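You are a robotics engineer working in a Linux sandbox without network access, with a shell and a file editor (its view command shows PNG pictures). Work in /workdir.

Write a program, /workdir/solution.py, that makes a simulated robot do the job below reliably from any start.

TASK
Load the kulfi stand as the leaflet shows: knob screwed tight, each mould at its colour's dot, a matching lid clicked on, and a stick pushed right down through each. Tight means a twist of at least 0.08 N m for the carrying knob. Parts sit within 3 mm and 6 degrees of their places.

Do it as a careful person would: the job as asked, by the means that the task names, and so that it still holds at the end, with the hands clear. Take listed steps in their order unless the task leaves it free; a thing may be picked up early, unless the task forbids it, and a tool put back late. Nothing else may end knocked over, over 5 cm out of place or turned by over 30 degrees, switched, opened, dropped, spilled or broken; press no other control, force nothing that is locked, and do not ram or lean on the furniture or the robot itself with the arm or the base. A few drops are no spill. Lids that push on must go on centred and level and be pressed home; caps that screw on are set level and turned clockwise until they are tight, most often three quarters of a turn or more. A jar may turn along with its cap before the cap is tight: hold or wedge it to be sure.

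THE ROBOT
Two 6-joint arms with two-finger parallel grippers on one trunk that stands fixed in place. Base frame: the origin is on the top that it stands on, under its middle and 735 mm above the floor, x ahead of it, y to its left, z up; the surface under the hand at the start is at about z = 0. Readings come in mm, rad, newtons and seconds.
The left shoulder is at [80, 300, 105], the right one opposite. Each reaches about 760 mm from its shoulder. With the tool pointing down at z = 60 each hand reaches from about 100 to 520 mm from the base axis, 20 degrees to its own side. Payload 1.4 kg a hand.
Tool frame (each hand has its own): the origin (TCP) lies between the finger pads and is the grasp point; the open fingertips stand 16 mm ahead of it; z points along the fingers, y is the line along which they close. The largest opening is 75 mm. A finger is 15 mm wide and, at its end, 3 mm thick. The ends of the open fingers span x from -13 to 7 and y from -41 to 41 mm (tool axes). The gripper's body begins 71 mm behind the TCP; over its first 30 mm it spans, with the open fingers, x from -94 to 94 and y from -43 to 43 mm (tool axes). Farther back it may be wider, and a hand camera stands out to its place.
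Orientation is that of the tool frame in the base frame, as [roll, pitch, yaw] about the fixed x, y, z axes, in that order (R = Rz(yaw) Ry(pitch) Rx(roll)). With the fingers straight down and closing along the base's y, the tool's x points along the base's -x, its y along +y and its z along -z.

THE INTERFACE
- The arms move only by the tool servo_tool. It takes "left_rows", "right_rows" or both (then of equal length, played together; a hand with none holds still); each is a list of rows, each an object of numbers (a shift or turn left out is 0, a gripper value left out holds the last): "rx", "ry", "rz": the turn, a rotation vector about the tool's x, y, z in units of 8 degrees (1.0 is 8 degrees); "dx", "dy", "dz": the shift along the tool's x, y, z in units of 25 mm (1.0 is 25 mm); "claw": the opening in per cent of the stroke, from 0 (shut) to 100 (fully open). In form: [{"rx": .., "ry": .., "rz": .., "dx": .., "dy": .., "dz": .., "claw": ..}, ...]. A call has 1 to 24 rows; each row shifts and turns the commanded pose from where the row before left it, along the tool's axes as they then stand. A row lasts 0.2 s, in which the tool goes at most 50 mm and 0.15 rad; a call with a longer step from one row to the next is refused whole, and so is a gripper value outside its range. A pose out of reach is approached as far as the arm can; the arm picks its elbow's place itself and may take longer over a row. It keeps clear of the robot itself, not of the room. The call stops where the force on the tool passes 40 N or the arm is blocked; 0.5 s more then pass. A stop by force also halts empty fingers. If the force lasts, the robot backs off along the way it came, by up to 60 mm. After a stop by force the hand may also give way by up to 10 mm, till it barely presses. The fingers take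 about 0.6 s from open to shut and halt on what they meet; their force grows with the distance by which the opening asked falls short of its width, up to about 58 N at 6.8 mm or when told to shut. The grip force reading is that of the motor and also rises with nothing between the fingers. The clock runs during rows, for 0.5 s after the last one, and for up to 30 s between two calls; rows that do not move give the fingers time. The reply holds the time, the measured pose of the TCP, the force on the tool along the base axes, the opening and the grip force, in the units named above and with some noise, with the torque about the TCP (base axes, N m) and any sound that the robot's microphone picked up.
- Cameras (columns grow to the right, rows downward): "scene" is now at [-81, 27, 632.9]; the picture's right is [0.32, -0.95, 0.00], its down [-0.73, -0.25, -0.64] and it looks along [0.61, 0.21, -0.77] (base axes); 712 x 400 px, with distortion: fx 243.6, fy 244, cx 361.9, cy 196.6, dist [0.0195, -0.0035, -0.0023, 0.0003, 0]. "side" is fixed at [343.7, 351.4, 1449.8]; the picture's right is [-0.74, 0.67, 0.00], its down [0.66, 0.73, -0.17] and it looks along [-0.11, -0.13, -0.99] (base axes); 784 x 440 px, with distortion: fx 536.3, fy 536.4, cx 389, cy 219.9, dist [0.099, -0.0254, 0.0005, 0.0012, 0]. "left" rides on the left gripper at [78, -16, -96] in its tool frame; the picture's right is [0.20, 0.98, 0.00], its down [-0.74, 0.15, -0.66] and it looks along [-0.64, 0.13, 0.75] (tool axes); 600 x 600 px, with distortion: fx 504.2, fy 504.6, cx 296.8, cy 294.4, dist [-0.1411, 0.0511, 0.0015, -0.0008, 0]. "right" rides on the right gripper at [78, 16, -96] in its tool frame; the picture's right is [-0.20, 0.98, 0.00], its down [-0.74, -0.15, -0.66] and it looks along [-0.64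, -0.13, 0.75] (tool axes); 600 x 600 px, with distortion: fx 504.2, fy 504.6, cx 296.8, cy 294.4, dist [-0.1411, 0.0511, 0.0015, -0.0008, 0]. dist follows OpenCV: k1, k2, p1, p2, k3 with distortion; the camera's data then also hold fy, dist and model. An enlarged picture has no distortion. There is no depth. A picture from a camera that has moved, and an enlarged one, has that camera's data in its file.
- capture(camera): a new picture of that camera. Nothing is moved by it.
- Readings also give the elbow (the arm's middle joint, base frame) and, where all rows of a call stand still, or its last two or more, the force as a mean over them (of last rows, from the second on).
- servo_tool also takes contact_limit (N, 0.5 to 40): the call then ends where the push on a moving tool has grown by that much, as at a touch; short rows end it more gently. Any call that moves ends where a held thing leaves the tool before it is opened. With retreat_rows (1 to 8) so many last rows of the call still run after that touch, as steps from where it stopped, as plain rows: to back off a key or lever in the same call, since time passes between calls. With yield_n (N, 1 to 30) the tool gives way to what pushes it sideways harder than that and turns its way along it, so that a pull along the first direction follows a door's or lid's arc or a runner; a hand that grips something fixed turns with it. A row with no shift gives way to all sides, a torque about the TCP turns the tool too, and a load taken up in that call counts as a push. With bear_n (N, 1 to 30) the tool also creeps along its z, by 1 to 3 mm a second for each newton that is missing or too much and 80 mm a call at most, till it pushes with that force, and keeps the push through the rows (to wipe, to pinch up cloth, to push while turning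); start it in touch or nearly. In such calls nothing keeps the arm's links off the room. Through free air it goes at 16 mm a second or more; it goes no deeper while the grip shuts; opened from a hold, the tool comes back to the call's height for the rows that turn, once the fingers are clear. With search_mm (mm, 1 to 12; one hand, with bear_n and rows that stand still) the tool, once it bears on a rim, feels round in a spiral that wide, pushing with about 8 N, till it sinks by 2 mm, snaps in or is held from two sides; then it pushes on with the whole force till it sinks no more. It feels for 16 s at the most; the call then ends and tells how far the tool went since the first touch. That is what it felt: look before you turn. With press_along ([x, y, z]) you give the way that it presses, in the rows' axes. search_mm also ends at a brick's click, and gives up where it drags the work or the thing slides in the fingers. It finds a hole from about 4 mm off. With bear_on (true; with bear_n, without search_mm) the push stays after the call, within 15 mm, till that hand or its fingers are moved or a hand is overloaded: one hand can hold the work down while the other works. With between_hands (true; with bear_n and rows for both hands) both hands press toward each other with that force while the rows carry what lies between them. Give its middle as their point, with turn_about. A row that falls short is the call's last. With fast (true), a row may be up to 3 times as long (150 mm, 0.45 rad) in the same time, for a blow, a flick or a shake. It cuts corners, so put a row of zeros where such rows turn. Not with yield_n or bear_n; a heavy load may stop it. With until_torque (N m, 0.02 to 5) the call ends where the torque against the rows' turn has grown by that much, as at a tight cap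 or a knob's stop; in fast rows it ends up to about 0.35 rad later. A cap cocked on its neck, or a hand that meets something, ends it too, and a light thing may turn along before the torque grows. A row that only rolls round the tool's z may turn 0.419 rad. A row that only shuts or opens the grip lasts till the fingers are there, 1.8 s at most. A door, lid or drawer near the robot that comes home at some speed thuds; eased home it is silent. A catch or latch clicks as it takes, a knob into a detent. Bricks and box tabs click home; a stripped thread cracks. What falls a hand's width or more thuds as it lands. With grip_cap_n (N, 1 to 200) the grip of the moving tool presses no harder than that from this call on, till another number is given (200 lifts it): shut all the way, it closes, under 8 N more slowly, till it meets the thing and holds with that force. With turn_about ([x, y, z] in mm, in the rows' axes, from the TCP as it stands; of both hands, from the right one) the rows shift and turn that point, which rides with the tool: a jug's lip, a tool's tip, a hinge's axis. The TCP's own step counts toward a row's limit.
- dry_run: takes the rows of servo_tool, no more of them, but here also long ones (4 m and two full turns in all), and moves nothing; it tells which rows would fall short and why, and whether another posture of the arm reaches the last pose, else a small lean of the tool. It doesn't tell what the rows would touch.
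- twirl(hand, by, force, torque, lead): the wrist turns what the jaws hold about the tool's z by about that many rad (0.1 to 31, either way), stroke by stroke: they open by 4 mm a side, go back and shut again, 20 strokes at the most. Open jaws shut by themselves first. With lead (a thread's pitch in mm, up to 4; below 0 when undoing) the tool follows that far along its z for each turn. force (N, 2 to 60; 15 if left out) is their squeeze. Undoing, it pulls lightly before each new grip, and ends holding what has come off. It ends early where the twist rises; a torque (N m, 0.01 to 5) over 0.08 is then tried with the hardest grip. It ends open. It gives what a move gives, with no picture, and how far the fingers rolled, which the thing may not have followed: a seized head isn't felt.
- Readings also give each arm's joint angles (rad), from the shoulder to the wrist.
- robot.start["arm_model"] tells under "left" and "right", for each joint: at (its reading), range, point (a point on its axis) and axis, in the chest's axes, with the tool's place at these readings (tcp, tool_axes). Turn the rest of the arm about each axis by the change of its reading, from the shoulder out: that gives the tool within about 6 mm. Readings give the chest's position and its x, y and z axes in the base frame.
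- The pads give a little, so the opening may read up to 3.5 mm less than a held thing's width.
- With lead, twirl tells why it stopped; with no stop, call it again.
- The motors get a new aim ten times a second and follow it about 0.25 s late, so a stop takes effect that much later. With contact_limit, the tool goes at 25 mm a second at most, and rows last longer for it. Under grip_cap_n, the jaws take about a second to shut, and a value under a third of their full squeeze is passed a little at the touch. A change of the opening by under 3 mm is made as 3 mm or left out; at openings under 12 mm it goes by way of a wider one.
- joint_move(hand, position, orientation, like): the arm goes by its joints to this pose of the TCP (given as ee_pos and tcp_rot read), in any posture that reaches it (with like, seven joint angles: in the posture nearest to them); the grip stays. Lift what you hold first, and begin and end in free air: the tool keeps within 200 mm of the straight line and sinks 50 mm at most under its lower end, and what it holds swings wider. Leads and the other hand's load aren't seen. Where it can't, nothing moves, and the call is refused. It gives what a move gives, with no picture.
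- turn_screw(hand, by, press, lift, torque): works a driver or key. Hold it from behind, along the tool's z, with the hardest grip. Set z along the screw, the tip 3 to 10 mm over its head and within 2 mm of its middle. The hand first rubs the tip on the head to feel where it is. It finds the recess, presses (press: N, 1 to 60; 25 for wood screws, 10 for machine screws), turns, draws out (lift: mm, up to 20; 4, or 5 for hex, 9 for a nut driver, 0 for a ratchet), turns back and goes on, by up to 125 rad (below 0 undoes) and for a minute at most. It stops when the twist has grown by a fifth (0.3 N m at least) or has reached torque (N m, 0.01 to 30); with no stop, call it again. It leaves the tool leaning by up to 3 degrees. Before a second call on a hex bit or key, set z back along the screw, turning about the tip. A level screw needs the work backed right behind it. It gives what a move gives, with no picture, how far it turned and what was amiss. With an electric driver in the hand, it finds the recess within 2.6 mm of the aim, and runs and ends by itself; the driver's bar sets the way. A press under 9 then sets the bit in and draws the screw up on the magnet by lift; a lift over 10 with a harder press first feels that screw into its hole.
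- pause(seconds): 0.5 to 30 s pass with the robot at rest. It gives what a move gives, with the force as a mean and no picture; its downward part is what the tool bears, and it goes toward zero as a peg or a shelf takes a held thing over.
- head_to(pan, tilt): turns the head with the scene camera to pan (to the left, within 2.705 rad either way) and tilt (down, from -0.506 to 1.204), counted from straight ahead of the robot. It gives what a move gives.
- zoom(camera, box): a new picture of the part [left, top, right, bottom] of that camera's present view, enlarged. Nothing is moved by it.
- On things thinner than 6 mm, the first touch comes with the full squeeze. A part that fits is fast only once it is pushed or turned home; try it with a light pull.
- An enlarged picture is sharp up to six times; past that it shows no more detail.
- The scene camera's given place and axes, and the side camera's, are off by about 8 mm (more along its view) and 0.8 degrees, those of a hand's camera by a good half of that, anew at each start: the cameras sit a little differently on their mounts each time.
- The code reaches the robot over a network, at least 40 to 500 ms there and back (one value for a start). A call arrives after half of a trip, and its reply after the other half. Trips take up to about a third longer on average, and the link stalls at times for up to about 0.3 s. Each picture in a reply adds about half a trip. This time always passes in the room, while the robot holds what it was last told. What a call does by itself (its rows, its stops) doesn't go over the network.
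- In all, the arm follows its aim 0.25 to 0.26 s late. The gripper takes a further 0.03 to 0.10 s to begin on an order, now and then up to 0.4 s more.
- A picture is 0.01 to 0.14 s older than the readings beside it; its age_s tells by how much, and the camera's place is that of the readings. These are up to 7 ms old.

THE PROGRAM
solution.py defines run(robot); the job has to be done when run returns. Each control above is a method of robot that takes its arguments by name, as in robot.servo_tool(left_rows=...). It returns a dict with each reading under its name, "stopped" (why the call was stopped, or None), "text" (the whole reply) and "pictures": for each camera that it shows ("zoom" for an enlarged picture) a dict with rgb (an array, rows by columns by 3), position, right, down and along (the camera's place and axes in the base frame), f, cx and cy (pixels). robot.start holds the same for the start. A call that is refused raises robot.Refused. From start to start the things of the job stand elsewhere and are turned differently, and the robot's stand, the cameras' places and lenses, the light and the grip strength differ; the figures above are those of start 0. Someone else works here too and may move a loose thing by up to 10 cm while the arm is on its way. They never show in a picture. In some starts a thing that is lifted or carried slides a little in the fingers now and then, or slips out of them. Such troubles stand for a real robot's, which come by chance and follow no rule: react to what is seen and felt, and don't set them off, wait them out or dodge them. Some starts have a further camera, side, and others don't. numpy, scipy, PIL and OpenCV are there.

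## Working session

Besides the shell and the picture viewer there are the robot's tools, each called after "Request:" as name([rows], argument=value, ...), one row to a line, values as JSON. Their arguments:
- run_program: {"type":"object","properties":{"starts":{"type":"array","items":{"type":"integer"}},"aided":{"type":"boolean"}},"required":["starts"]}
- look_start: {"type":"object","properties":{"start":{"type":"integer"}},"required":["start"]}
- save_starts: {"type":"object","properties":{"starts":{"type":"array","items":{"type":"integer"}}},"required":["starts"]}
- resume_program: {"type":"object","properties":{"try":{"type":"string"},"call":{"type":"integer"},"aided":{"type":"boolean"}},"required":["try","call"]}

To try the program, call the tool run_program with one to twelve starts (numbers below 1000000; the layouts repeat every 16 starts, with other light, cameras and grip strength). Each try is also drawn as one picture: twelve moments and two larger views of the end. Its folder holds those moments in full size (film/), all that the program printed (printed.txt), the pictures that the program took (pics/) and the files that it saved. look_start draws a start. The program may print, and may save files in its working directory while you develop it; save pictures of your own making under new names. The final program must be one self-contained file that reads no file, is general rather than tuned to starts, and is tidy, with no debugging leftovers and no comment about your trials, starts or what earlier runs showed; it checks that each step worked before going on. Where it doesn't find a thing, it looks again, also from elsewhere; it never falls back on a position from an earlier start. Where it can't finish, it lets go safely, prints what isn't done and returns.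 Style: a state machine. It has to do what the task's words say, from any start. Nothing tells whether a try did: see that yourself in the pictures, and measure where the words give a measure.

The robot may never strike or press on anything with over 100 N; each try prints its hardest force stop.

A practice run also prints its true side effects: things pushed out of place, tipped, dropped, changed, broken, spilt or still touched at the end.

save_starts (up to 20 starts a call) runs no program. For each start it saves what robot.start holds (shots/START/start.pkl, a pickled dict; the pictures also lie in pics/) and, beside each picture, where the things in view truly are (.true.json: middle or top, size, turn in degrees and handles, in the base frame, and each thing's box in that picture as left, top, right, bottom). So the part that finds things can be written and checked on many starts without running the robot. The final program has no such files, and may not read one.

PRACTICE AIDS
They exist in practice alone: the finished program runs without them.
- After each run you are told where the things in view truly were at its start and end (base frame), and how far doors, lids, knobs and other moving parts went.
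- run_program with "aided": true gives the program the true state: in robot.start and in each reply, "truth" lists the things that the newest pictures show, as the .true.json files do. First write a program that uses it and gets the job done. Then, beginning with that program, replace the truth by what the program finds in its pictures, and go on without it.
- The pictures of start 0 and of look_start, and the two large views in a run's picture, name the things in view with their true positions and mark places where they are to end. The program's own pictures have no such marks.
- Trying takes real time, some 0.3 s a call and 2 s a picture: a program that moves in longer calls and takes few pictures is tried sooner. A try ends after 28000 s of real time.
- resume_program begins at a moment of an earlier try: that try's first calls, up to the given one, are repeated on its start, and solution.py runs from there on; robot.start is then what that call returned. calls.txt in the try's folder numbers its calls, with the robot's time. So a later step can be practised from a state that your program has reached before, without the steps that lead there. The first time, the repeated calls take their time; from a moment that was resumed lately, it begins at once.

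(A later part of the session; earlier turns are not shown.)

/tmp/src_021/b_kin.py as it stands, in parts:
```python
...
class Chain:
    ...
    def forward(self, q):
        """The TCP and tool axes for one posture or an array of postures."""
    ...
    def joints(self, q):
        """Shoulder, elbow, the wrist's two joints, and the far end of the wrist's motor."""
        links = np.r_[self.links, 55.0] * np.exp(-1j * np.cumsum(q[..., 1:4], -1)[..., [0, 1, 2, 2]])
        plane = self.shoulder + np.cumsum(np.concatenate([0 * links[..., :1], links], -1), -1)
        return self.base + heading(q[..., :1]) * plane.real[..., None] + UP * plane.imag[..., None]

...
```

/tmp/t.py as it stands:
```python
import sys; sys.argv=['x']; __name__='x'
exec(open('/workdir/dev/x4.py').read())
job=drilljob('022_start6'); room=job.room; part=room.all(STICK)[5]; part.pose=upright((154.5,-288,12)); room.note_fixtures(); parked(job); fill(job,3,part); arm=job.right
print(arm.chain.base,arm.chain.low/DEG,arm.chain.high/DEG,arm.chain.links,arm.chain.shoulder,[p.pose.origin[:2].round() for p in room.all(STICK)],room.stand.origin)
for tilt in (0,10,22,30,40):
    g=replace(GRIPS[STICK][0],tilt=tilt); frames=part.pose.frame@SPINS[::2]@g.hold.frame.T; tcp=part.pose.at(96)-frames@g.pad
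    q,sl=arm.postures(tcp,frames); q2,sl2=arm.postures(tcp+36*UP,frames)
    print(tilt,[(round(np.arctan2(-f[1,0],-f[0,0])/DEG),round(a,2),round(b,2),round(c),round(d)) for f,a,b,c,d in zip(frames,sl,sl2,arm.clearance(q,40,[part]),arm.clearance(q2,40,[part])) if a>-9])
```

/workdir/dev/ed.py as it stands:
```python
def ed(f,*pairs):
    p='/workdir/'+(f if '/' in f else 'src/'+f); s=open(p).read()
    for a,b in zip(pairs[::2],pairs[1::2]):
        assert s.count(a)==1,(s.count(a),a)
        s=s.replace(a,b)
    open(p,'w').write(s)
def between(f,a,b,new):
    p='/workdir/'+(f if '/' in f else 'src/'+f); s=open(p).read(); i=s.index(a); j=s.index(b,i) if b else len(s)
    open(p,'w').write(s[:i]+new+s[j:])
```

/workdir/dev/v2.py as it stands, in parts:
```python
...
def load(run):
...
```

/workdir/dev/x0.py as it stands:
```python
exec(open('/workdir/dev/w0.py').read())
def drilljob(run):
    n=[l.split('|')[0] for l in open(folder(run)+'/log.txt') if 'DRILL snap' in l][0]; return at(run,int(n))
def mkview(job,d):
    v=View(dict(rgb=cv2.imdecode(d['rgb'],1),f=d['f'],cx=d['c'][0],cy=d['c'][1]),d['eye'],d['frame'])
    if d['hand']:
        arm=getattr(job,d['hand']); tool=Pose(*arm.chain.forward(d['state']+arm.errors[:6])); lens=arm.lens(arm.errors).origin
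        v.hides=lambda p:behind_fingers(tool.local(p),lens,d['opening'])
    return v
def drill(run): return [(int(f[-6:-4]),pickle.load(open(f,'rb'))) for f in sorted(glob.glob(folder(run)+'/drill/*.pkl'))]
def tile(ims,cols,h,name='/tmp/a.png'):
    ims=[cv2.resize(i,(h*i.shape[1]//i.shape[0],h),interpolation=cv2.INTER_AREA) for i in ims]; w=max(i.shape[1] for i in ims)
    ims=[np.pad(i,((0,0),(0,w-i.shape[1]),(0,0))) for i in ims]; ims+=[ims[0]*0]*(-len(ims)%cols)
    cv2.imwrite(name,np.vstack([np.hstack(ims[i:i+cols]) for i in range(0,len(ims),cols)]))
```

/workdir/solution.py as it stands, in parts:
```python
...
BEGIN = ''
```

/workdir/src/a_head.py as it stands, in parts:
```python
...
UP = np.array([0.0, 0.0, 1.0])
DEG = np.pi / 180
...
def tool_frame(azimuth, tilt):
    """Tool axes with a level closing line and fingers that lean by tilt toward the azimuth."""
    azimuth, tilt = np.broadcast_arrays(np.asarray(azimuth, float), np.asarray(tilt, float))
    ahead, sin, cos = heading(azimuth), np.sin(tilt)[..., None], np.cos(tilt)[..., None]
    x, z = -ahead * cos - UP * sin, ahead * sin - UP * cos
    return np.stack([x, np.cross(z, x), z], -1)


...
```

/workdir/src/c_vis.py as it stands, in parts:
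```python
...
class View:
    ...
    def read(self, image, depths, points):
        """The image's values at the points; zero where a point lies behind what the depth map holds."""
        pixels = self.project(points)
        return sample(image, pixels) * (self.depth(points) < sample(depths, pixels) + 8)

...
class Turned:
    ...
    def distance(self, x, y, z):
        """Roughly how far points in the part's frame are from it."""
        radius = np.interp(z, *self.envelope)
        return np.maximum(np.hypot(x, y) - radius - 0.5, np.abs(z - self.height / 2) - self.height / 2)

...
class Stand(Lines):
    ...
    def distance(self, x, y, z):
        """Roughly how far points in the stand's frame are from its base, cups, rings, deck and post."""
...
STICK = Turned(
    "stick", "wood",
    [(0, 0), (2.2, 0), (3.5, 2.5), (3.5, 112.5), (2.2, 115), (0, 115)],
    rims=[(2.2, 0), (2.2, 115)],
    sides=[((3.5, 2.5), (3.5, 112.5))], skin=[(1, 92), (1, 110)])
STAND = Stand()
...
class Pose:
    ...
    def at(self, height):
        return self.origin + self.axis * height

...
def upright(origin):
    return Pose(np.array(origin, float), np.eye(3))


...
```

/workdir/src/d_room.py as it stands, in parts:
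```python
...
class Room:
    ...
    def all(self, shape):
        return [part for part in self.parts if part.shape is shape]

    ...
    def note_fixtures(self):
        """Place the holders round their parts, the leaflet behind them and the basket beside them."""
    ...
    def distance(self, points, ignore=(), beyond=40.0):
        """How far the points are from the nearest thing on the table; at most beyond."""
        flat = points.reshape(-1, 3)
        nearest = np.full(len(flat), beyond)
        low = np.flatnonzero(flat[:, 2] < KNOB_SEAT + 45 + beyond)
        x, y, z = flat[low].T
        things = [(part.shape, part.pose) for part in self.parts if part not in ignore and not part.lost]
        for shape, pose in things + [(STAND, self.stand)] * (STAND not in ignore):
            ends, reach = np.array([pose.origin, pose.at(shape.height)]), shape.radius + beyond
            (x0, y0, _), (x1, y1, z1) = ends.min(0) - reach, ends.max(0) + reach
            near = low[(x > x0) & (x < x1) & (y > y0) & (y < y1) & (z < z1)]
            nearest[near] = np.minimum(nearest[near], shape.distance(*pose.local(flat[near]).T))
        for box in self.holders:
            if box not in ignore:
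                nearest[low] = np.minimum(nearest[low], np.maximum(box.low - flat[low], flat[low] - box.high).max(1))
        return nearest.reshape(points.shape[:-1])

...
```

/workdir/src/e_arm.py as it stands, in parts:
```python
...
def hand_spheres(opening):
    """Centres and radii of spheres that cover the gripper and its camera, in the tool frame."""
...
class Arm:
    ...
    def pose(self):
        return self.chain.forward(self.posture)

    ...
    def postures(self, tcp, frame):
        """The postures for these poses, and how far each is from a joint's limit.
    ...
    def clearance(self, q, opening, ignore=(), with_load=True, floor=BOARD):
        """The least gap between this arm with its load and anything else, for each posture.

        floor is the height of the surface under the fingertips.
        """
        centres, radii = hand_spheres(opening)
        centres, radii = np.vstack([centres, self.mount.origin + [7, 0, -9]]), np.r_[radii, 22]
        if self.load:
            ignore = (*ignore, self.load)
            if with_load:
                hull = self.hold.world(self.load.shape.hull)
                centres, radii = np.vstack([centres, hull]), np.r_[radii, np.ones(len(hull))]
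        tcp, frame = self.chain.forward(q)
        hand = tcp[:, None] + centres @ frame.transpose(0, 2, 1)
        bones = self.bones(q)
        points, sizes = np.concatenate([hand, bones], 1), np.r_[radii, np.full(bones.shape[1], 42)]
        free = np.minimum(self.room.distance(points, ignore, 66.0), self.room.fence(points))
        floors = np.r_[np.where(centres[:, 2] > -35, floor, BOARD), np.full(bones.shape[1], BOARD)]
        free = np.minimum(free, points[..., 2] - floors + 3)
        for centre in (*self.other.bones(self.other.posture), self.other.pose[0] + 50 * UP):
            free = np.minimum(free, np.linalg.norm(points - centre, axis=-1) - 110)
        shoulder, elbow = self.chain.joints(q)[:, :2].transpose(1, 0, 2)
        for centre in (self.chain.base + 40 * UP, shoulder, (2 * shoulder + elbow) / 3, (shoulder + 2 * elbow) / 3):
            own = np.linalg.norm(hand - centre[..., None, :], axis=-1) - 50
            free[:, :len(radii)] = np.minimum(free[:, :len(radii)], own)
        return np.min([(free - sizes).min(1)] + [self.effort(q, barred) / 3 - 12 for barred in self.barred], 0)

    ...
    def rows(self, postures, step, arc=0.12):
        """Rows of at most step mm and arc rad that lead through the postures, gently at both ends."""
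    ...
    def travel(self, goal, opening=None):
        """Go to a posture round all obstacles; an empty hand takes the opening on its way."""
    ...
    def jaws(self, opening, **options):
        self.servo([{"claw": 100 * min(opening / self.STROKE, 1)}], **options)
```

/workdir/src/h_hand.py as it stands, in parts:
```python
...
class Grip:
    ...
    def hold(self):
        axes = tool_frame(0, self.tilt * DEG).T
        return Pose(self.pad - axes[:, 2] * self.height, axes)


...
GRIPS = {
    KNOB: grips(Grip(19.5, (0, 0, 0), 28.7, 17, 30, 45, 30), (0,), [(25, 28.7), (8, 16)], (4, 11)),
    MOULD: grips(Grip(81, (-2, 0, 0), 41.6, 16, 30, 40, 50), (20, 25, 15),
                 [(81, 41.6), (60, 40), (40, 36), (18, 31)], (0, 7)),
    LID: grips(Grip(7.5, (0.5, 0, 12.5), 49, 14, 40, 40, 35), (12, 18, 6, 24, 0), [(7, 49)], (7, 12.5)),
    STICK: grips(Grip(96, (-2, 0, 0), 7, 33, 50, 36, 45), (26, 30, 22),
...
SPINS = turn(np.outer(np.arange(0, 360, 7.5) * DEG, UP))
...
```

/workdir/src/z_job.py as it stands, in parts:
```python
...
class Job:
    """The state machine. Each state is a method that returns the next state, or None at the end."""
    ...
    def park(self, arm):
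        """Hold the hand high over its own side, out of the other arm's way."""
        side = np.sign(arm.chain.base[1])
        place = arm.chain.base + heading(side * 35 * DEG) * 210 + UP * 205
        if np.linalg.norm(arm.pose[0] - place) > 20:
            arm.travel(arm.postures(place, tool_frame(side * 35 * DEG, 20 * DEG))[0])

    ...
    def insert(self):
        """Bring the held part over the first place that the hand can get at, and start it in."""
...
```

```bash
cd /workdir && sed -n 509,522p runs/022_start6/log.txt | cut -c1-420; cat >> /tmp/t.py <<'EOF'
print('---')
def parts(q):
    c,r=hand_spheres(40); c,r=np.vstack([c,arm.mount.origin+[7,0,-9]]),np.r_[r,22]; tcp,f=arm.chain.forward(q); H=tcp+c@f.T
    sh,el=arm.chain.joints(q)[:2]; out=[round((room.distance(H,[part],66.)-r).min())]
    for ce in (arm.chain.base+40*UP,sh,(2*sh+el)/3,(sh+2*el)/3):
        d=np.linalg.norm(H-ce,axis=1)-50-r; out.append((round(d.min()),d.argmin()-len(r)))
    return out
for h,dp,tilt in ((96,0,0),(96,0,10),(96,0,26),(106,13,8),(106,13,25)):
    g=replace(GRIPS[STICK][0],tilt=tilt,height=h,pad=(0,0,dp)); frames=part.pose.frame@SPINS[::2]@g.hold.frame.T; tcp=part.pose.at(h)-frames@g.pad
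    q,sl=arm.postures(tcp,frames)
    for f,a,qq in zip(frames,sl,q):
        az=round(np.arctan2(-f[1,0],-f[0,0])/DEG)
        if a>-9 and az in(-60,-30,-15,45,75): print(h,dp,tilt,az,round(a,2),parts(qq))
EOF
python3 /tmp/t.py | sed 's/np.float64//g;s/np.int64//g' | sed -n '/---/,$p'
```

```text
329|483 plan_grip stick cost 4.51 tilt 26.0
330|487    servo r 12  [306.8, -324.5, 164.2] F [-1.9, 0.4, -0.7] T [0.02, 0.04, 0.09] o 42.0 0.0  
331|487 see stick False sup 0.45 [ 298.47 -306.51   12.15] lean 0.23 d [-6.32 19.27  0.11]
331|487 TROUBLE b.park(arm.other); hands.take(arm, part)
                         ~~~~~~~~~~^^^^^^^^^^^
  File "solution.py", line 1521, in take
    self.sight(arm, part, 20, self.eyes.resting(part, 6))
    ~~~~~~~~~~^^^^^^^^^^^^^^^^^^^^^^^^^^^^^^^^^^^^^^^^^^^
  File "solution.py", line 1505, in sight
    raise Trouble(f"the {part} is not seen where it was")
<run_path>.Trouble: the stick is not seen where it was

332|489    servo r 8 {'contact_limit': 22} [306.3, -326.0, 196.5] F [-2.0, 1.3, -4.0] T [0.02, -0.09, 0.0] o 42.0 0.0  
333|491    servo r 6  [250.2, -431.0, 214.0] F [-0.3, 1.1, -2.8] T [-0.03, 0.03, 0.04] o 42.0 0.0  
---
96 0 0 45 0.17 [10, (33, -141), (-8, -119), (-15, -1), (18, -1)]
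96 0 0 75 0.13 [20, (28, -141), (-14, -119), (16, -39), (50, -1)]
96 0 0 -60 0.13 [13, (27, -142), (-14, -120), (15, -40), (80, -2)]
96 0 0 -30 0.16 [2, (32, -142), (-9, -120), (16, -1), (46, -1)]
96 0 0 -15 0.17 [2, (36, -142), (-3, -128), (-3, -1), (29, -1)]
96 0 10 45 0.19 [11, (34, -141), (-8, -111), (-12, -1), (31, -1)]
96 0 10 75 0.13 [19, (28, -141), (-16, -111), (16, -39), (75, -1)]
96 0 10 -60 0.12 [16, (28, -142), (-16, -112), (15, -40), (87, -13)]
96 0 10 -30 0.19 [7, (33, -142), (-10, -112), (22, -1), (63, -1)]
96 0 10 -15 0.21 [7, (37, -142), (-4, -112), (-2, -1), (40, -1)]
96 0 26 45 0.16 [7, (37, -141), (-9, -95), (9, -1), (68, -1)]
96 0 26 75 0.02 [8, (30, -141), (-16, -95), (12, -39), (86, -14)]
96 0 26 -60 -0.03 [25, (29, -142), (-17, -96), (13, -40), (85, -23)]
96 0 26 -30 0.14 [14, (36, -142), (-10, -96), (17, -40), (88, -13)]
96 0 26 -15 0.21 [12, (41, -142), (-5, -96), (12, -2), (71, -2)]
106 13 8 45 0.11 [19, (49, -141), (-5, -141), (1, -1), (20, -1)]
106 13 8 75 0.05 [24, (44, -141), (-12, -141), (17, -61), (66, -1)]
106 13 8 -60 0.05 [24, (44, -142), (-12, -142), (16, -62), (79, -13)]
106 13 8 -30 0.1 [15, (48, -142), (-6, -142), (29, -40), (53, -1)]
106 13 8 -15 0.12 [15, (51, -142), (-1, -142), (9, -1), (30, -1)]
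106 13 25 45 0.07 [15, (48, -141), (-2, -119), (17, -1), (63, -1)]
106 13 25 -30 0.06 [23, (48, -142), (-2, -120), (15, -40), (80, -13)]
106 13 25 -15 0.13 [19, (51, -142), (1, -120), (20, -1), (66, -2)]
```

```bash
cd /workdir && python3 - <<'EOF'
import pickle
d=pickle.load(open('cache/dry.pkl','rb')); print(type(d),len(d)); print(d[0] if isinstance(d,list) else list(d.items())[:1])
EOF
grep -l "dry.pkl" -r dev /tmp/*.py | head; grep -h "meet" runs/02*/log.txt runs/01*/log.txt | cut -c1-400 | head -8; sed -n 415,432p runs/022_start6/log.txt | cut -c1-300
```

```text
<class 'tuple'> 2
dev/w3.py
dev/w4.py
406|760    servo l 7 {'contact_limit': 22} [92.5, 424.5, 41.5] F [0.2, 1.0, 0.9] T [-0.06, 0.04, 0.02] o 58.2 0.0  left hand out of reach, approached as far as the arm can: row 4 (row 4: the arm would meet the robot's body; short by 5.0 mm and 0.0 rad)
468|865    servo l 7 {'contact_limit': 22} [91.8, 424.7, 42.3] F [-0.4, -0.1, 0.5] T [-0.04, 0.04, -0.05] o 58.0 0.0  left hand out of reach, approached as far as the arm can: row 3 (row 3: the arm would meet the robot's body; short by 4.0 mm and 0.0 rad)
484|895    servo l 7 {'contact_limit': 22} [92.6, 425.8, 41.1] F [-0.5, -0.3, 1.0] T [-0.05, -0.01, 0.03] o 58.0 0.0  left hand out of reach, approached as far as the arm can: row 4 (row 4: the arm would meet the robot's body; short by 5.0 mm and 0.0 rad)
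500|924    servo l 7 {'contact_limit': 22} [92.7, 425.1, 39.9] F [0.9, 0.2, 0.1] T [-0.06, 0.05, -0.01] o 58.0 0.0  left hand out of reach, approached as far as the arm can: row 4 (row 4: the arm would meet the robot's body; short by 5.0 mm and 0.0 rad)
516|954    servo l 7 {'contact_limit': 22} [91.6, 425.1, 42.4] F [0.5, -0.2, 1.2] T [-0.04, 0.01, 0.02] o 58.0 0.1  left hand out of reach, approached as far as the arm can: row 4 (row 4: the arm would meet the robot's body; short by 5.0 mm and 0.0 rad)
532|983    servo l 7 {'contact_limit': 22} [92.4, 424.4, 41.6] F [-0.2, 0.3, 1.6] T [-0.04, 0.04, 0.01] o 58.0 0.1  left hand out of reach, approached as far as the arm can: row 3 (row 3: the arm would meet the robot's body; short by 4.0 mm and 0.0 rad)
548|1012    servo l 7 {'contact_limit': 22} [92.6, 425.4, 39.7] F [-1.0, -0.2, 1.4] T [-0.08, 0.07, 0.04] o 58.0 0.0  left hand out of reach, approached as far as the arm can: row 4 (row 4: the arm would meet the robot's body; short by 5.0 mm and 0.0 rad)
564|1042    servo l 7 {'contact_limit': 22} [93.1, 425.1, 40.0] F [-0.8, 0.8, 0.1] T [-0.04, 0.02, -0.04] o 58.0 0.1  left hand out of reach, approached as far as the arm can: row 4 (row 4: the arm would meet the robot's body; short by 5.0 mm and 0.0 rad)
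  File "solution.py", line 1521, in take
    self.sight(arm, part, 20, self.eyes.resting(part, 6))
    ~~~~~~~~~~^^^^^^^^^^^^^^^^^^^^^^^^^^^^^^^^^^^^^^^^^^^
  File "solution.py", line 1505, in sight
    raise Trouble(f"the {part} is not seen where it was")
<run_path>.Trouble: the green lid is not seen where it was

256|381    servo l 24 {'contact_limit': 22} [268.5, 246.1, 184.3] F [-1.3, 0.3, -1.6] T [0.03, -0.09, 0.03] o 63.0 0.1  
257|382    servo l 1 {'contact_limit': 22} [269.3, 245.9, 187.2] F [-0.7, 0.3, -2.4] T [0.01, -0.12, 0.0] o 63.0 0.0  
257|382 plan_grip pink lid cost inf tilt 12.0
257|382 TROUBLE Traceback (most recent call last):
  File "solution.py", line 2112, in DRILL
    job.park(arm.other); hands.take(arm, part)
                         ~~~~~~~~~~^^^^^^^^^^^
  File "solution.py", line 1518, in take
    raise Trouble(f"the {arm.hand} hand cannot get at the {part}")
<run_path>.Trouble: the left hand cannot get at the pink lid
Traceback (most recent call last):
  File "<stdin>", line 2, in <module>
AttributeError: 'tuple' object has no attribute 'items'
```

```bash
cd /workdir && cat dev/w3.py dev/w4.py; grep -n "DRILL snap" runs/022_start6/log.txt
```

```text
exec(open('/workdir/dev/w0.py').read())
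import re
out,st=pickle.load(open('/workdir/runs/020_start9/dry.pkl','rb'))
class R: pass
rb=R(); rb.start=st; arm=Arm(rb,'left',Room())
for t in list(dict.fromkeys(o[1] for o in out))[:5]: print(t[:500].replace('\n',' | '))
ok=[];bad=[]
for line,t in out:
    m=re.findall(r'row (\d+)[^;]*?body',t); first=re.search(r'row (\d+)',t)
    if not first: ok+=list(line[7:]); continue
    k=int(first.group(1)); ok+=list(line[7:k])
    if m and int(m[0])==k: bad.append(line[k])
ok,bad=np.array(ok),np.array(bad); print(len(ok),len(bad)); pickle.dump((ok,bad),open('/workdir/cache/dry.pkl','wb'))
def own(q):
    c,r=hand_spheres(75); c,r=np.vstack([c,arm.mount.origin+[7,0,-9]]),np.r_[r,22]
    tcp,fr=arm.chain.forward(q); hand=tcp[:,None]+c@fr.transpose(0,2,1); sh,el=arm.chain.joints(q)[:,:2].transpose(1,0,2)
    return np.array([(np.linalg.norm(hand-ce[...,None,:],axis=-1)-48-r).min(1) for ce in (arm.chain.base+40*UP,sh,(2*sh+el)/3,(sh+2*el)/3)]).T
a,b=own(ok),own(bad)
print('ok',np.percentile(a.min(1),[0,1,5,10,25]),'bad',np.percentile(b.min(1),[0,25,50,75,90,95,100]))
for i in np.argsort(-b.min(1))[:25]: print(b[i].round(),(bad[i]/DEG).round(),(arm.chain.forward(bad[i])[0]-arm.chain.base).round())
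exec(open('/workdir/dev/w0.py').read())
out,st=pickle.load(open('/workdir/runs/020_start9/dry.pkl','rb')); ok,bad=pickle.load(open('/workdir/cache/dry.pkl','rb'))
class R: pass
rb=R(); rb.start=st; arm=Arm(rb,'left',Room())
c,r=hand_spheres(75); c,r=np.vstack([c,arm.mount.origin+[7,0,-9]]),np.r_[r,22]
def pts(q):
    tcp,fr=arm.chain.forward(q); return tcp[:,None]+c@fr.transpose(0,2,1)
def own(q):
    hand=pts(q); sh,el=arm.chain.joints(q)[:,:2].transpose(1,0,2)
    return np.array([(np.linalg.norm(hand-ce[...,None,:],axis=-1)-48-r).min(1) for ce in (arm.chain.base+40*UP,sh,(2*sh+el)/3,(sh+2*el)/3)]).T
a,b=own(ok).min(1),own(bad).min(1)
def trunk(q,cx):
    h=pts(q); d=(np.hypot(h[...,0]-cx,h[...,1])-r).min(1); B=arm.bones(q); return np.minimum(d,(np.hypot(B[...,0]-cx,B[...,1])-42).min(1))
for cx in (-40,-20,0,20):
    ta,tb=trunk(ok,cx),trunk(bad,cx)
    print(cx,'ok',np.percentile(ta,[0,1,2,5]),'bad(trunk)',np.sort(tb[b>20]).round())
tb=trunk(bad,0); sel=tb>75
print(np.sort(b[sel]).round())
B=own(bad)[sel]; print(B[np.argsort(-b[sel])][:25].round())
print(arm.chain.base, arm.chain.shoulder)
213:78|109 DRILL snap
```

```bash
cd /workdir && cat build.py; cat >> dev/devpart.py <<'EOF'
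EOF
grep -n "DROP" build.py src/*.py
```

```text
import glob,sys,re,os
def text(final=False,resume=()):
    s=''.join(open(f).read() for f in sorted(glob.glob('/workdir/src/*.py')))
    if final: return ''.join(l for l in s.splitlines(True) if not l.rstrip().endswith('#dev'))
    return s+open('/workdir/dev/devpart.py').read()+f'RESUME = {resume!r}\n'+''.join(f'{k} = {os.environ.get(k,"")!r}\n' for k in ('STOP','DROP','BEGIN'))
def resume(a):
    return (sorted(glob.glob(f'/workdir/runs/{a[0]}*'))[0],int(a[1]),int(a[2]) if len(a)>2 else 0) if a else ()
if __name__=='__main__':
    a=sys.argv[1:]
    s=text(True) if a==['final'] else text(False,resume(a))
    compile(s,'solution.py','exec'); open('/workdir/solution.py','w').write(s); print(len(s.splitlines()),'lines')
build.py:5:    return s+open('/workdir/dev/devpart.py').read()+f'RESUME = {resume!r}\n'+''.join(f'{k} = {os.environ.get(k,"")!r}\n' for k in ('STOP','DROP','BEGIN'))
src/z_job.py:191:        if DROP == 'drill': return DRILL(self)  #dev
```

```bash
cd /workdir && python3 - <<'EOF'
import sys; sys.path.insert(0,'/workdir/dev')
from ed import *
ed('./build.py',"return s+open('/workdir/dev/devpart.py').read()+","return s+open('/workdir/dev/devpart.py').read()+(open(os.environ['EXP']).read() if os.environ.get('EXP') else '')+")
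EOF
cat > /tmp/exp.py <<'EOF'
def experiment(job):
    room, arm = job.room, job.right; part = room.all(STICK)[5]; part.pose = upright((154.5, -288, 12)); room.note_fixtures()
    job.park(job.left); arm.travel(arm.postures(np.array([190., -285, 180]), tool_frame(0, 25 * DEG))[0], 40); out = []
    for opening in (40, 15):
        arm.jaws(opening)
        for dx in (0, -8):
          for h, dp, tilt in ((96, 0, 10), (96, 0, 26), (106, 13, 25)):
            g = replace(GRIPS[STICK][0], tilt=tilt, height=h, pad=(0, 0, dp)); frames = part.pose.frame @ SPINS[::2] @ g.hold.frame.T
            tcp = part.pose.at(h) - frames @ g.pad + [dx, 0, 0]; q, sl = arm.postures(tcp, frames); q2, sl2 = arm.postures(tcp + [25, 0, 36], frames)
            for a, b, s, s2 in zip(q, q2, sl, sl2):
                if min(s, s2) > -9:
                    t = job.robot.dry_run(right_rows=arm.rows([b, a], 60, 0.5))['text']; out.append((opening, dx, h, tilt, a, t))
    pickle.dump(out, open('dry.pkl', 'wb'))
Job.experiment = experiment
EOF
EXP=/tmp/exp.py BEGIN=experiment python3 build.py 022_start6 78
```

```text
2399 lines
```

Request:
resume_program(try="022_start6", call=78)

```text
start 6: the program ran to its end; ended at 132 s after 119 calls; force stops 0; side effects: none; picture: runs/023_start6/film.png
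truly, at the start (base frame, mm): pista kulfi mould middle [238.0, 505.0, 57.0], turned -90.0 degrees; bamboo stick middle [158.0, -285.0, 70.0], turned -90.0 degrees; mango kulfi mould middle [163.0, 425.0, 57.0], turned -90.0 degrees; bamboo stick middle [228.0, -285.0, 70.0], turned -90.0 degrees; rose kulfi mould middle [313.0, 505.0, 57.0], turned -90.0 degrees; bamboo stick middle [298.0, -285.0, 70.0], turned -90.0 degrees; pista kulfi mould middle [313.0, 425.0, 57.0], turned -90.0 degrees; bamboo stick middle [178.0, -335.0, 70.0], turned -90.0 degrees; mango kulfi mould middle [163.0, 505.0, 57.0], turned -90.0 degrees; bamboo stick middle [248.0, -335.0, 70.0], turned -90.0 degrees; rose kulfi mould middle [238.0, 425.0, 57.0], turned -90.0 degrees; bamboo stick middle [318.0, -335.0, 70.0], turned -90.0 degrees; carrying knob middle [323.0, -20.0, 29.0], turned -90.0 degrees; mould lid middle [272.0, 241.0, 21.0], turned -179.0 degrees; mould lid middle [317.0, 335.0, 21.0], turned -90.0 degrees; mould lid middle [159.0, 335.0, 21.0], turned -90.0 degrees
truly, at the end (base frame, mm): pista kulfi mould middle [238.0, 505.0, 57.0], turned -90.0 degrees; bamboo stick middle [158.0, -285.0, 70.0], turned -90.0 degrees; mango kulfi mould middle [163.0, 425.0, 57.0], turned -90.0 degrees; bamboo stick middle [228.0, -285.0, 70.0], turned -90.0 degrees; rose kulfi mould middle [313.0, 505.0, 57.0], turned -90.0 degrees; bamboo stick middle [298.0, -285.0, 70.0], turned -90.0 degrees; pista kulfi mould middle [313.0, 425.0, 57.0], turned -90.0 degrees; bamboo stick middle [178.0, -335.0, 70.0], turned -90.0 degrees; mango kulfi mould middle [163.0, 505.0, 57.0], turned -90.0 degrees; bamboo stick middle [248.0, -335.0, 70.0], turned -90.0 degrees; rose kulfi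 mould middle [238.0, 425.0, 57.0], turned -90.0 degrees; bamboo stick middle [318.0, -335.0, 70.0], turned -90.0 degrees; carrying knob middle [323.0, -20.0, 29.0], turned -90.0 degrees; mould lid middle [272.0, 241.0, 21.0], turned -179.0 degrees; mould lid middle [317.0, 335.0, 21.0], turned -90.0 degrees; mould lid middle [159.0, 335.0, 21.0], turned -90.0 degrees
```

```bash
cd /workdir && tail -5 runs/023_start6/log.txt | cut -c1-300; cat > /tmp/t.py <<'EOF'
import sys; sys.argv=['x']; __name__='x'
exec(open('/workdir/dev/x4.py').read())
job=drilljob('022_start6'); arm=job.right
out=pickle.load(open('/workdir/runs/023_start6/dry.pkl','rb'))
for op,dx,h,tilt,q,t in out:
    c,r=hand_spheres(op); c,r=np.vstack([c,arm.mount.origin+[7,0,-9]]),np.r_[r,22]; tcp,f=arm.chain.forward(q); H=tcp+c@f.T
    sh,el=arm.chain.joints(q)[:2]; d=[round((np.linalg.norm(H-ce,axis=1)-50-r).min()) for ce in (sh,(2*sh+el)/3)]
    print(op,dx,h,tilt,round(np.arctan2(-f[1,0],-f[0,0])/DEG),d,'MEET' if 'would meet' in t else 'ok' if 'short' not in t else t[:80], (t.split('short by')[-1][:8] if 'would meet' in t else ''),end=' | ')
EOF
python3 /tmp/t.py
```

```text
194|123    dry_r r 3  None F None T None o None None  every row is in reach
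195|123    dry_r r 4  None F None T None o None None  every row is in reach
196|123    dry_r r 3  None F None T None o None None  every row is in reach
197|123    dry_r r 3  None F None T None o None None  every row is in reach
197|123 END real 67.41 cpu 0.57
40 0 96 10 0 [2, -24] ok  | 40 0 96 10 15 [4, -37] MEET  16.0 mm | 40 0 96 10 30 [-2, -31] MEET  9.0 mm  | 40 0 96 10 45 [-8, -12] ok  | 40 0 96 10 60 [-13, 11] ok  | 40 0 96 10 75 [-16, 16] ok  | 40 0 96 10 90 [-16, 15] ok  | 40 0 96 10 105 [-16, 17] ok  | 40 0 96 10 -90 [-17, 16] ok  | 40 0 96 10 -75 [-16, 15] ok  | 40 0 96 10 -60 [-16, 15] ok  | 40 0 96 10 -45 [-14, 20] ok  | 40 0 96 10 -30 [-10, 22] ok  | 40 0 96 10 -15 [-4, -2] ok  | 40 0 96 26 0 [-1, -23] ok  | 40 0 96 26 15 [1, -49] MEET  9.0 mm  | 40 0 96 26 30 [-4, -25] MEET  22.0 mm | 40 0 96 26 45 [-9, 9] ok  | 40 0 96 26 60 [-13, 12] ok  | 40 0 96 26 75 [-16, 12] ok  | 40 0 96 26 -61 [-17, 13] ok  | 40 0 96 26 -45 [-14, 11] ok  | 40 0 96 26 -30 [-10, 17] ok  | 40 0 96 26 -15 [-5, 12] ok  | 40 0 106 25 0 [5, -13] ok  | 40 0 106 25 15 [6, -32] MEET  11.0 mm | 40 0 106 25 30 [2, -13] ok  | 40 0 106 25 45 [-2, 17] ok  | 40 0 106 25 61 [-5, 11] ok  | 40 0 106 25 -46 [-6, 11] ok  | 40 0 106 25 -30 [-2, 15] ok  | 40 0 106 25 -15 [1, 20] ok  | 40 -8 96 10 0 [-5, -23] ok  | 40 -8 96 10 15 [-2, -37] MEET  20.0 mm | 40 -8 96 10 30 [-9, -33] MEET  14.0 mm | 40 -8 96 10 45 [-15, -15] ok  | 40 -8 96 10 60 [-20, 7] ok  | 40 -8 96 10 75 [-23, 11] MEET  4.0 mm  | 40 -8 96 10 90 [-24, 9] MEET  3.0 mm  | 40 -8 96 10 -75 [-23, 9] MEET  3.0 mm  | 40 -8 96 10 -60 [-24, 9] MEET  4.0 mm  | 40 -8 96 10 -45 [-22, 14] ok  | 40 -8 96 10 -30 [-17, 20] ok  | 40 -8 96 10 -15 [-11, -2] ok  | 40 -8 96 26 0 [-7, -20] ok  | 40 -8 96 26 15 [-5, -49] MEET  12.0 mm | 40 -8 96 26 30 [-9, -25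] MEET  21.0 mm | 40 -8 96 26 45 [-13, 9] ok  | 40 -8 96 26 60 [-17, 5] MEET  5.0 mm  | 40 -8 96 26 -45 [-19, 4] ok  | 40 -8 96 26 -30 [-15, 9] ok  | 40 -8 96 26 -15 [-11, 14] ok  | 40 -8 106 25 0 [-1, -8] ok  | 40 -8 106 25 15 [0, -30] MEET  13.0 mm | 40 -8 106 25 30 [-3, -12] ok  | 40 -8 106 25 45 [-6, 11] ok  | 40 -8 106 25 -30 [-8, 8] ok  | 40 -8 106 25 -15 [-4, 20] ok  | 15 0 96 10 0 [1, -24] ok  | 15 0 96 10 15 [1, -37] MEET  16.0 mm | 15 0 96 10 30 [-1, -31] MEET  8.0 mm  | 15 0 96 10 45 [-4, -12] ok  | 15 0 96 10 60 [-5, 11] ok  | 15 0 96 10 75 [-5, 23] ok  | 15 0 96 10 90 [-5, 23] ok  | 15 0 96 10 105 [-4, 26] ok  | 15 0 96 10 -90 [-4, 26] ok  | 15 0 96 10 -75 [-4, 24] ok  | 15 0 96 10 -60 [-5, 23] ok  | 15 0 96 10 -45 [-5, 25] ok  | 15 0 96 10 -30 [-4, 22] ok  | 15 0 96 10 -15 [-2, -2] ok  | 15 0 96 26 0 [-4, -23] ok  | 15 0 96 26 15 [-3, -49] MEET  9.0 mm  | 15 0 96 26 30 [-5, -25] MEET  21.0 mm | 15 0 96 26 45 [-7, 9] ok  | 15 0 96 26 60 [-9, 18] ok  | 15 0 96 26 75 [-9, 20] ok  | 15 0 96 26 -61 [-9, 21] ok  | 15 0 96 26 -45 [-9, 18] ok  | 15 0 96 26 -30 [-7, 20] ok  | 15 0 96 26 -15 [-6, 12] ok  | 15 0 106 25 0 [3, -13] ok  | 15 0 106 25 15 [3, -32] MEET  11.0 mm | 15 0 106 25 30 [2, -13] ok  | 15 0 106 25 45 [1, 17] ok  | 15 0 106 25 61 [1, 22] ok  | 15 0 106 25 -46 [1, 22] ok  | 15 0 106 25 -30 [1, 24] ok  | 15 0 106 25 -15 [2, 20] ok  | 15 -8 96 10 0 [-7, -23] ok  | 15 -8 96 10 15 [-6, -37] MEET  20.0 mm | 15 -8 96 10 30 [-9, -33] MEET  13.0 mm | 15 -8 96 10 45 [-11, -15] ok  | 15 -8 96 10 60 [-12, 7] ok  | 15 -8 96 10 75 [-13, 18] ok  | 15 -8 96 10 90 [-12, 18] ok  | 15 -8 96 10 -75 [-11, 19] ok  | 15 -8 96 10 -60 [-12, 18] ok  | 15 -8 96 10 -45 [-13, 20] ok  | 15 -8 96 10 -30 [-12, 20] ok  | 15 -8 96 10 -15 [-10, -2] ok  | 15 -8 96 26 0 [-10, -20] ok  |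 15 -8 96 26 15 [-9, -49] MEET  10.0 mm | 15 -8 96 26 30 [-11, -25] MEET  20.0 mm | 15 -8 96 26 45 [-12, 9] ok  | 15 -8 96 26 60 [-13, 12] ok  | 15 -8 96 26 -45 [-14, 12] ok  | 15 -8 96 26 -30 [-13, 13] ok  | 15 -8 96 26 -15 [-11, 14] ok  | 15 -8 106 25 0 [-4, -8] ok  | 15 -8 106 25 15 [-4, -30] MEET  13.0 mm | 15 -8 106 25 30 [-4, -12] ok  | 15 -8 106 25 45 [-5, 17] ok  | 15 -8 106 25 -30 [-5, 18] ok  | 15 -8 106 25 -15 [-4, 24] ok  | 
```

```bash
cd /workdir && cat > /tmp/e1.py <<'EOF'
import sys; sys.path.insert(0,'/workdir/dev')
from ed import *
ed('e_arm.py','axis=-1) - 50\n','axis=-1) - np.where(centres[:, 2] > -65, 36, 50)\n')
EOF
python3 /tmp/e1.py; timeout 500 python3 dev/x4.py 022_start6 2>&1 | sed 's/022_start//' | grep stick; python3 build.py
cp -r src /tmp/src_024; cat dev/sum.sh
```

```text
6 0 stick [ 317. -308.   44.] 89 [('r', 582, (90, 6, 90, 33), '1s'), ('l', None, None, '1s')]
      last: stick [ 317. -308.   44.] 89 [('r', 530, (106, 6, 105, 33), '0s'), ('l', 1008, (106, 13, 135, 33), '1s')]
6 0 stick [ 154. -288.   70.] 0 [('r', 48, (96, 0, 26, 33), '0s'), ('l', 294, (90, 6, 60, 33), '0s')]
6 10 stick [ 203. -245.   16.] 91 [('r', None, None, '2s'), ('l', None, None, '1s')]
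      last: stick [ 203. -245.   16.] 91 [('r', None, None, '2s'), ('l', None, None, '1s')]
6 11 stick [ 250. -224.   45.] 62 [('r', 1180, (74, 15, -52, 8), '2s'), ('l', None, None, '1s')]
      last: stick [ 250. -224.   45.] 62 [('r', 833, (74, 15, 105, 8), '2s'), ('l', None, None, '1s')]
2385 lines
#!/bin/bash
# sum.sh RUN [pattern]: key lines of a run's log
for d in /workdir/runs/$1*; do echo "== $d"; grep -E "${2:-TROUBLE|seated|knob \(|push|Trace|Error|END|STATE (search|finish)|click|thud|crack}" $d/log.txt | grep -v truth | cut -c1-${3:-200}; done
```

Request:
run_program(starts=[22,25])

```text
start 22: the program ran to its end; ended at 7 s after 4 calls; force stops 0; side effects: none; picture: runs/024_start22/film.png
truly, at the start (base frame, mm): pista kulfi mould middle [238.0, 505.0, 57.0], turned -90.0 degrees; bamboo stick middle [158.0, -285.0, 70.0], turned -90.0 degrees; mango kulfi mould middle [163.0, 425.0, 57.0], turned -90.0 degrees; bamboo stick middle [228.0, -285.0, 70.0], turned -90.0 degrees; rose kulfi mould middle [313.0, 505.0, 57.0], turned -90.0 degrees; bamboo stick middle [298.0, -285.0, 70.0], turned -90.0 degrees; pista kulfi mould middle [313.0, 425.0, 57.0], turned -90.0 degrees; bamboo stick middle [178.0, -335.0, 70.0], turned -90.0 degrees; mango kulfi mould middle [163.0, 505.0, 57.0], turned -90.0 degrees; bamboo stick middle [248.0, -335.0, 70.0], turned -90.0 degrees; rose kulfi mould middle [238.0, 425.0, 57.0], turned -90.0 degrees; bamboo stick middle [318.0, -335.0, 70.0], turned -90.0 degrees; carrying knob middle [323.0, -20.0, 29.0], turned -90.0 degrees; mould lid middle [272.0, 241.0, 21.0], turned -179.0 degrees; mould lid middle [317.0, 335.0, 21.0], turned -90.0 degrees; mould lid middle [159.0,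 335.0, 21.0], turned -90.0 degrees
truly, at the end (base frame, mm): pista kulfi mould middle [238.0, 505.0, 57.0], turned -90.0 degrees; bamboo stick middle [158.0, -285.0, 70.0], turned -90.0 degrees; mango kulfi mould middle [163.0, 425.0, 57.0], turned -90.0 degrees; bamboo stick middle [228.0, -285.0, 70.0], turned -90.0 degrees; rose kulfi mould middle [313.0, 505.0, 57.0], turned -90.0 degrees; bamboo stick middle [298.0, -285.0, 70.0], turned -90.0 degrees; pista kulfi mould middle [313.0, 425.0, 57.0], turned -90.0 degrees; bamboo stick middle [178.0, -335.0, 70.0], turned -90.0 degrees; mango kulfi mould middle [163.0, 505.0, 57.0], turned -90.0 degrees; bamboo stick middle [248.0, -335.0, 70.0], turned -90.0 degrees; rose kulfi mould middle [238.0, 425.0, 57.0], turned -90.0 degrees; bamboo stick middle [318.0, -335.0, 70.0], turned -90.0 degrees; carrying knob middle [323.0, -20.0, 29.0], turned -90.0 degrees; mould lid middle [272.0, 241.0, 21.0], turned -179.0 degrees; mould lid middle [317.0, 335.0, 21.0], turned -90.0 degrees; mould lid middle [159.0, 335.0, 21.0], turned -90.0 degrees
", line 924, in route
    room_at_ends = self.clearance(ends, opening)
  File "solution.py", line 898, in clearance
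    free = np.minimum(self.room.distance(points, ignore, 66.0), self.room.fence(points))
                      ~~~~~~~~~~~~~~~~~~^^^^^^^^^^^^^^^^^^^^^^
  File "solution.py", line 713, in distance
    ends, reach = np.array([pose.origin, pose.at(shape.height)]), shape.radius + beyond
                            ^^^^^^^^^^^
AttributeError: 'NoneType' object has no attribute 'origin'

start 25: the program ran to its end; ended at 5 s after 4 calls; force stops 0; side effects: none; picture: runs/024_start25/film.png
truly, at the start (base frame, mm): pista kulfi mould middle [288.0, 455.0, 57.0], turned -90.0 degrees; bamboo stick middle [208.0, -335.0, 70.0], turned -90.0 degrees; mango kulfi mould middle [213.0, 375.0, 57.0], turned -90.0 degrees; bamboo stick middle [278.0, -335.0, 70.0], turned -90.0 degrees; rose kulfi mould middle [363.0, 455.0, 57.0], turned -90.0 degrees; bamboo stick middle [348.0, -335.0, 70.0], turned -90.0 degrees; pista kulfi mould middle [363.0, 375.0, 57.0], turned -90.0 degrees; bamboo stick middle [228.0, -385.0, 70.0], turned -90.0 degrees; mango kulfi mould middle [127.0, 433.0, 16.0], turned 115.0 degrees; bamboo stick middle [298.0, -385.0, 70.0], turned -90.0 degrees; rose kulfi mould middle [288.0, 375.0, 57.0], turned -90.0 degrees; bamboo stick middle [368.0, -385.0, 70.0], turned -90.0 degrees; carrying knob middle [373.0, -70.0, 29.0], turned -90.0 degrees; mould lid middle [288.0, 200.0, 21.0], turned -90.0 degrees; mould lid middle [363.0, 307.0, 21.0], turned 80.0 degrees; mould lid middle [209.0, 285.0, 21.0], turned -90.0 degrees
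truly, at the end (base frame, mm): pista kulfi mould middle [288.0, 455.0, 57.0], turned -90.0 degrees; bamboo stick middle [208.0, -335.0, 70.0], turned -90.0 degrees; mango kulfi mould middle [213.0, 375.0, 57.0], turned -90.0 degrees; bamboo stick middle [278.0, -335.0, 70.0], turned -90.0 degrees; rose kulfi mould middle [363.0, 455.0, 57.0], turned -90.0 degrees; bamboo stick middle [348.0, -335.0, 70.0], turned -90.0 degrees; pista kulfi mould middle [363.0, 375.0, 57.0], turned -90.0 degrees; bamboo stick middle [228.0, -385.0, 70.0], turned -90.0 degrees; mango kulfi mould middle [127.0, 433.0, 16.0], turned 115.0 degrees; bamboo stick middle [298.0, -385.0, 70.0], turned -90.0 degrees; rose kulfi mould middle [288.0, 375.0, 57.0], turned -90.0 degrees; bamboo stick middle [368.0, -385.0, 70.0], turned -90.0 degrees; carrying knob middle [373.0, -70.0, 29.0], turned -90.0 degrees; mould lid middle [288.0, 200.0, 21.0], turned -90.0 degrees; mould lid middle [363.0, 307.0, 21.0], turned 80.0 degrees; mould lid middle [209.0, 285.0, 21.0], turned -90.0 degrees
", line 924, in route
    room_at_ends = self.clearance(ends, opening)
  File "solution.py", line 898, in clearance
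    free = np.minimum(self.room.distance(points, ignore, 66.0), self.room.fence(points))
                      ~~~~~~~~~~~~~~~~~~^^^^^^^^^^^^^^^^^^^^^^
  File "solution.py", line 713, in distance
    ends, reach = np.array([pose.origin, pose.at(shape.height)]), shape.radius + beyond
                            ^^^^^^^^^^^
AttributeError: 'NoneType' object has no attribute 'origin'
```

```bash
cd /workdir && cat > /tmp/e1.py <<'EOF'
import sys; sys.path.insert(0,'/workdir/dev')
from ed import *
ed('d_room.py','[(STAND, self.stand)] * (STAND not in ignore):','[(STAND, self.stand)] * (self.stand is not None and STAND not in ignore):')
EOF
python3 /tmp/e1.py; python3 build.py; cat replay.py; timeout 300 python3 replay.py 021_start2 0 2>&1 | tail -3; tail -3 /tmp/rp/log.txt | cut -c1-200
```

```text
2385 lines
# replay.py RUN FROM [UPTO]: current code from the snapshot at call FROM (0: the start) on the recorded replies
import sys,os,glob,shutil,build,types
a=(sys.argv[1:]+[10**6])[:3]
shutil.rmtree('/tmp/rp',ignore_errors=True); os.makedirs('/tmp/rp'); os.chdir('/tmp/rp')
s=build.text(False,build.resume(a)); open('/tmp/rp/sol.py','w').write(s)
m=types.ModuleType('sol'); sys.modules['sol']=m
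exec(compile(s,'/tmp/rp/sol.py','exec'),m.__dict__); m.DEV['draw']=True
class Dead:
    Refused=RuntimeError
    def __getattr__(s,n): raise SystemExit('replay over')
m.run(Dead())
replay ends at 29 (zoom)
26|32 see stand sup 0.81 [ 284.53 -193.99   60.43] lean 1.36
27|36    servo r 14  [232.6, -417.7, 205.3] F [-3.1, 0.4, -5.2] T [-0.02, -0.12, 0.16] o 75.0 0.2  
28|38    servo l 22  [392.7, 207.4, 232.5] F [4.5, -1.5, 4.9] T [0.08, 0.13, 0.07] o 75.0 0.0  
```

Request:
run_program(starts=[22,25])

```text
start 22: the program ran to its end; ended at 2776 s after 1123 calls; force stops 1, the hardest at 40 N; side effects: none; picture: runs/025_start22/film.png
truly, at the start (base frame, mm): pista kulfi mould middle [238.0, 505.0, 57.0], turned -90.0 degrees; bamboo stick middle [158.0, -285.0, 70.0], turned -90.0 degrees; mango kulfi mould middle [163.0, 425.0, 57.0], turned -90.0 degrees; bamboo stick middle [228.0, -285.0, 70.0], turned -90.0 degrees; rose kulfi mould middle [313.0, 505.0, 57.0], turned -90.0 degrees; bamboo stick middle [298.0, -285.0, 70.0], turned -90.0 degrees; pista kulfi mould middle [313.0, 425.0, 57.0], turned -90.0 degrees; bamboo stick middle [178.0, -335.0, 70.0], turned -90.0 degrees; mango kulfi mould middle [163.0, 505.0, 57.0], turned -90.0 degrees; bamboo stick middle [248.0, -335.0, 70.0], turned -90.0 degrees; rose kulfi mould middle [238.0, 425.0, 57.0], turned -90.0 degrees; bamboo stick middle [318.0, -335.0, 70.0], turned -90.0 degrees; carrying knob middle [323.0, -20.0, 29.0], turned -90.0 degrees; mould lid middle [272.0, 241.0, 21.0], turned -179.0 degrees; mould lid middle [317.0, 335.0, 21.0], turned -90.0 degrees; mould lid middle [159.0, 335.0, 21.0], turned -90.0 degrees
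truly, at the end (base frame, mm): pista kulfi mould middle [222.0, -18.0, 28.0], turned 148.0 degrees; bamboo stick middle [158.0, -286.0, 70.0], turned -90.0 degrees; mango kulfi mould middle [129.0, -22.0, 28.0], turned 161.0 degrees; bamboo stick middle [228.0, -286.0, 70.0], turned -90.0 degrees; rose kulfi mould middle [291.0, -110.0, 63.0], turned -168.0 degrees; bamboo stick middle [298.0, -286.0, 70.0], turned -90.0 degrees; pista kulfi mould middle [233.0, -74.0, 63.0], turned -146.0 degrees; bamboo stick middle [178.0, -336.0, 70.0], turned -90.0 degrees; mango kulfi mould middle [117.0, 71.0, 16.0], turned -173.0 degrees; bamboo stick middle [248.0, -336.0, 70.0], turned -90.0 degrees; rose kulfi mould middle [171.0, 38.0, 24.0], turned -153.0 degrees; bamboo stick middle [318.0, -336.0, 70.0], turned -90.0 degrees; carrying knob middle [232.0, -141.0, 147.0], turned -112.0 degrees; mould lid middle [272.0, 241.0, 21.0], turned -179.0 degrees; mould lid middle [317.0, 335.0, 21.0], turned -90.0 degrees; mould lid middle [159.0, 335.0, 21.0], turned -90.0 degrees
fetch: the pink mould is not seen where it was
fetch: the left arm finds no free way
fetch: the orange mould could not be set down properly
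fetch: the left arm finds no free way
fetch: the left arm finds no free way
fetch: the orange mould could not be set down properly
fetch: the green mould is not seen where it was
fetch: the pink mould could not be set down properly
fetch: the green mould is not seen where it was
fetch: the orange mould is not seen where it was
fetch: the green mould is not seen where it was
fetch: the pink mould could not be set down properly
fetch: neither hand can get at the orange mould
fetch: the hand was stopped short of the orange mould
fetch: the green mould is not seen where it was
fetch: the pink mould is not seen where it was
Not done: 4 x mould, 6 x lid, 6 x stick.

start 25: the program ran to its end; ended at 2161 s after 1520 calls; force stops 0; side effects: none; picture: runs/025_start25/film.png
truly, at the start (base frame, mm): pista kulfi mould middle [288.0, 455.0, 57.0], turned -90.0 degrees; bamboo stick middle [208.0, -335.0, 70.0], turned -90.0 degrees; mango kulfi mould middle [213.0, 375.0, 57.0], turned -90.0 degrees; bamboo stick middle [278.0, -335.0, 70.0], turned -90.0 degrees; rose kulfi mould middle [363.0, 455.0, 57.0], turned -90.0 degrees; bamboo stick middle [348.0, -335.0, 70.0], turned -90.0 degrees; pista kulfi mould middle [363.0, 375.0, 57.0], turned -90.0 degrees; bamboo stick middle [228.0, -385.0, 70.0], turned -90.0 degrees; mango kulfi mould middle [127.0, 433.0, 16.0], turned 115.0 degrees; bamboo stick middle [298.0, -385.0, 70.0], turned -90.0 degrees; rose kulfi mould middle [288.0, 375.0, 57.0], turned -90.0 degrees; bamboo stick middle [368.0, -385.0, 70.0], turned -90.0 degrees; carrying knob middle [373.0, -70.0, 29.0], turned -90.0 degrees; mould lid middle [288.0, 200.0, 21.0], turned -90.0 degrees; mould lid middle [363.0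, 307.0, 21.0], turned 80.0 degrees; mould lid middle [209.0, 285.0, 21.0], turned -90.0 degrees
truly, at the end (base frame, mm): pista kulfi mould middle [281.0, -255.0, 63.0], turned 156.0 degrees; bamboo stick middle [340.0, -158.0, 101.0], turned -40.0 degrees; mango kulfi mould middle [341.0, -222.0, 63.0], turned 23.0 degrees; bamboo stick middle [283.0, -123.0, 101.0], turned -52.0 degrees; rose kulfi mould middle [224.0, -222.0, 63.0], turned 129.0 degrees; bamboo stick middle [225.0, -157.0, 101.0], turned -45.0 degrees; pista kulfi mould middle [283.0, -123.0, 63.0], turned 171.0 degrees; bamboo stick middle [341.0, -222.0, 101.0], turned -2.0 degrees; mango kulfi mould middle [226.0, -156.0, 63.0], turned -41.0 degrees; bamboo stick middle [281.0, -255.0, 101.0], turned -66.0 degrees; rose kulfi mould middle [340.0, -157.0, 63.0], turned 115.0 degrees; bamboo stick middle [155.0, 4.0, 3.0], turned -17.0 degrees; carrying knob middle [283.0, -189.0, 147.0], turned -167.0 degrees; mould lid middle [283.0, -123.0, 107.0], turned -158.0 degrees; mould lid middle [226.0, -156.0, 107.0], turned 28.0 degrees; mould lid middle [340.0, -157.0, 107.0], turned 102.0 degrees
insert: the knob did not go in
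fetch: the left arm comes too near the robot itself
insert: the stick did not go in
choose: the stick could not be set down properly
verify: the pink lid is not home
verify: the green lid is not home
verify: the pink lid is not home
verify: the pink lid is not home
verify: the pink lid is not home
verify: the green lid is not home
verify: the green lid is not home
verify: the green lid is not home
verify: the pink lid is not home
verify: the pink lid is not home
verify: the stand is not as it was
verify: the pink lid is not home
Not done: 1 x lid, 1 x stick.
```

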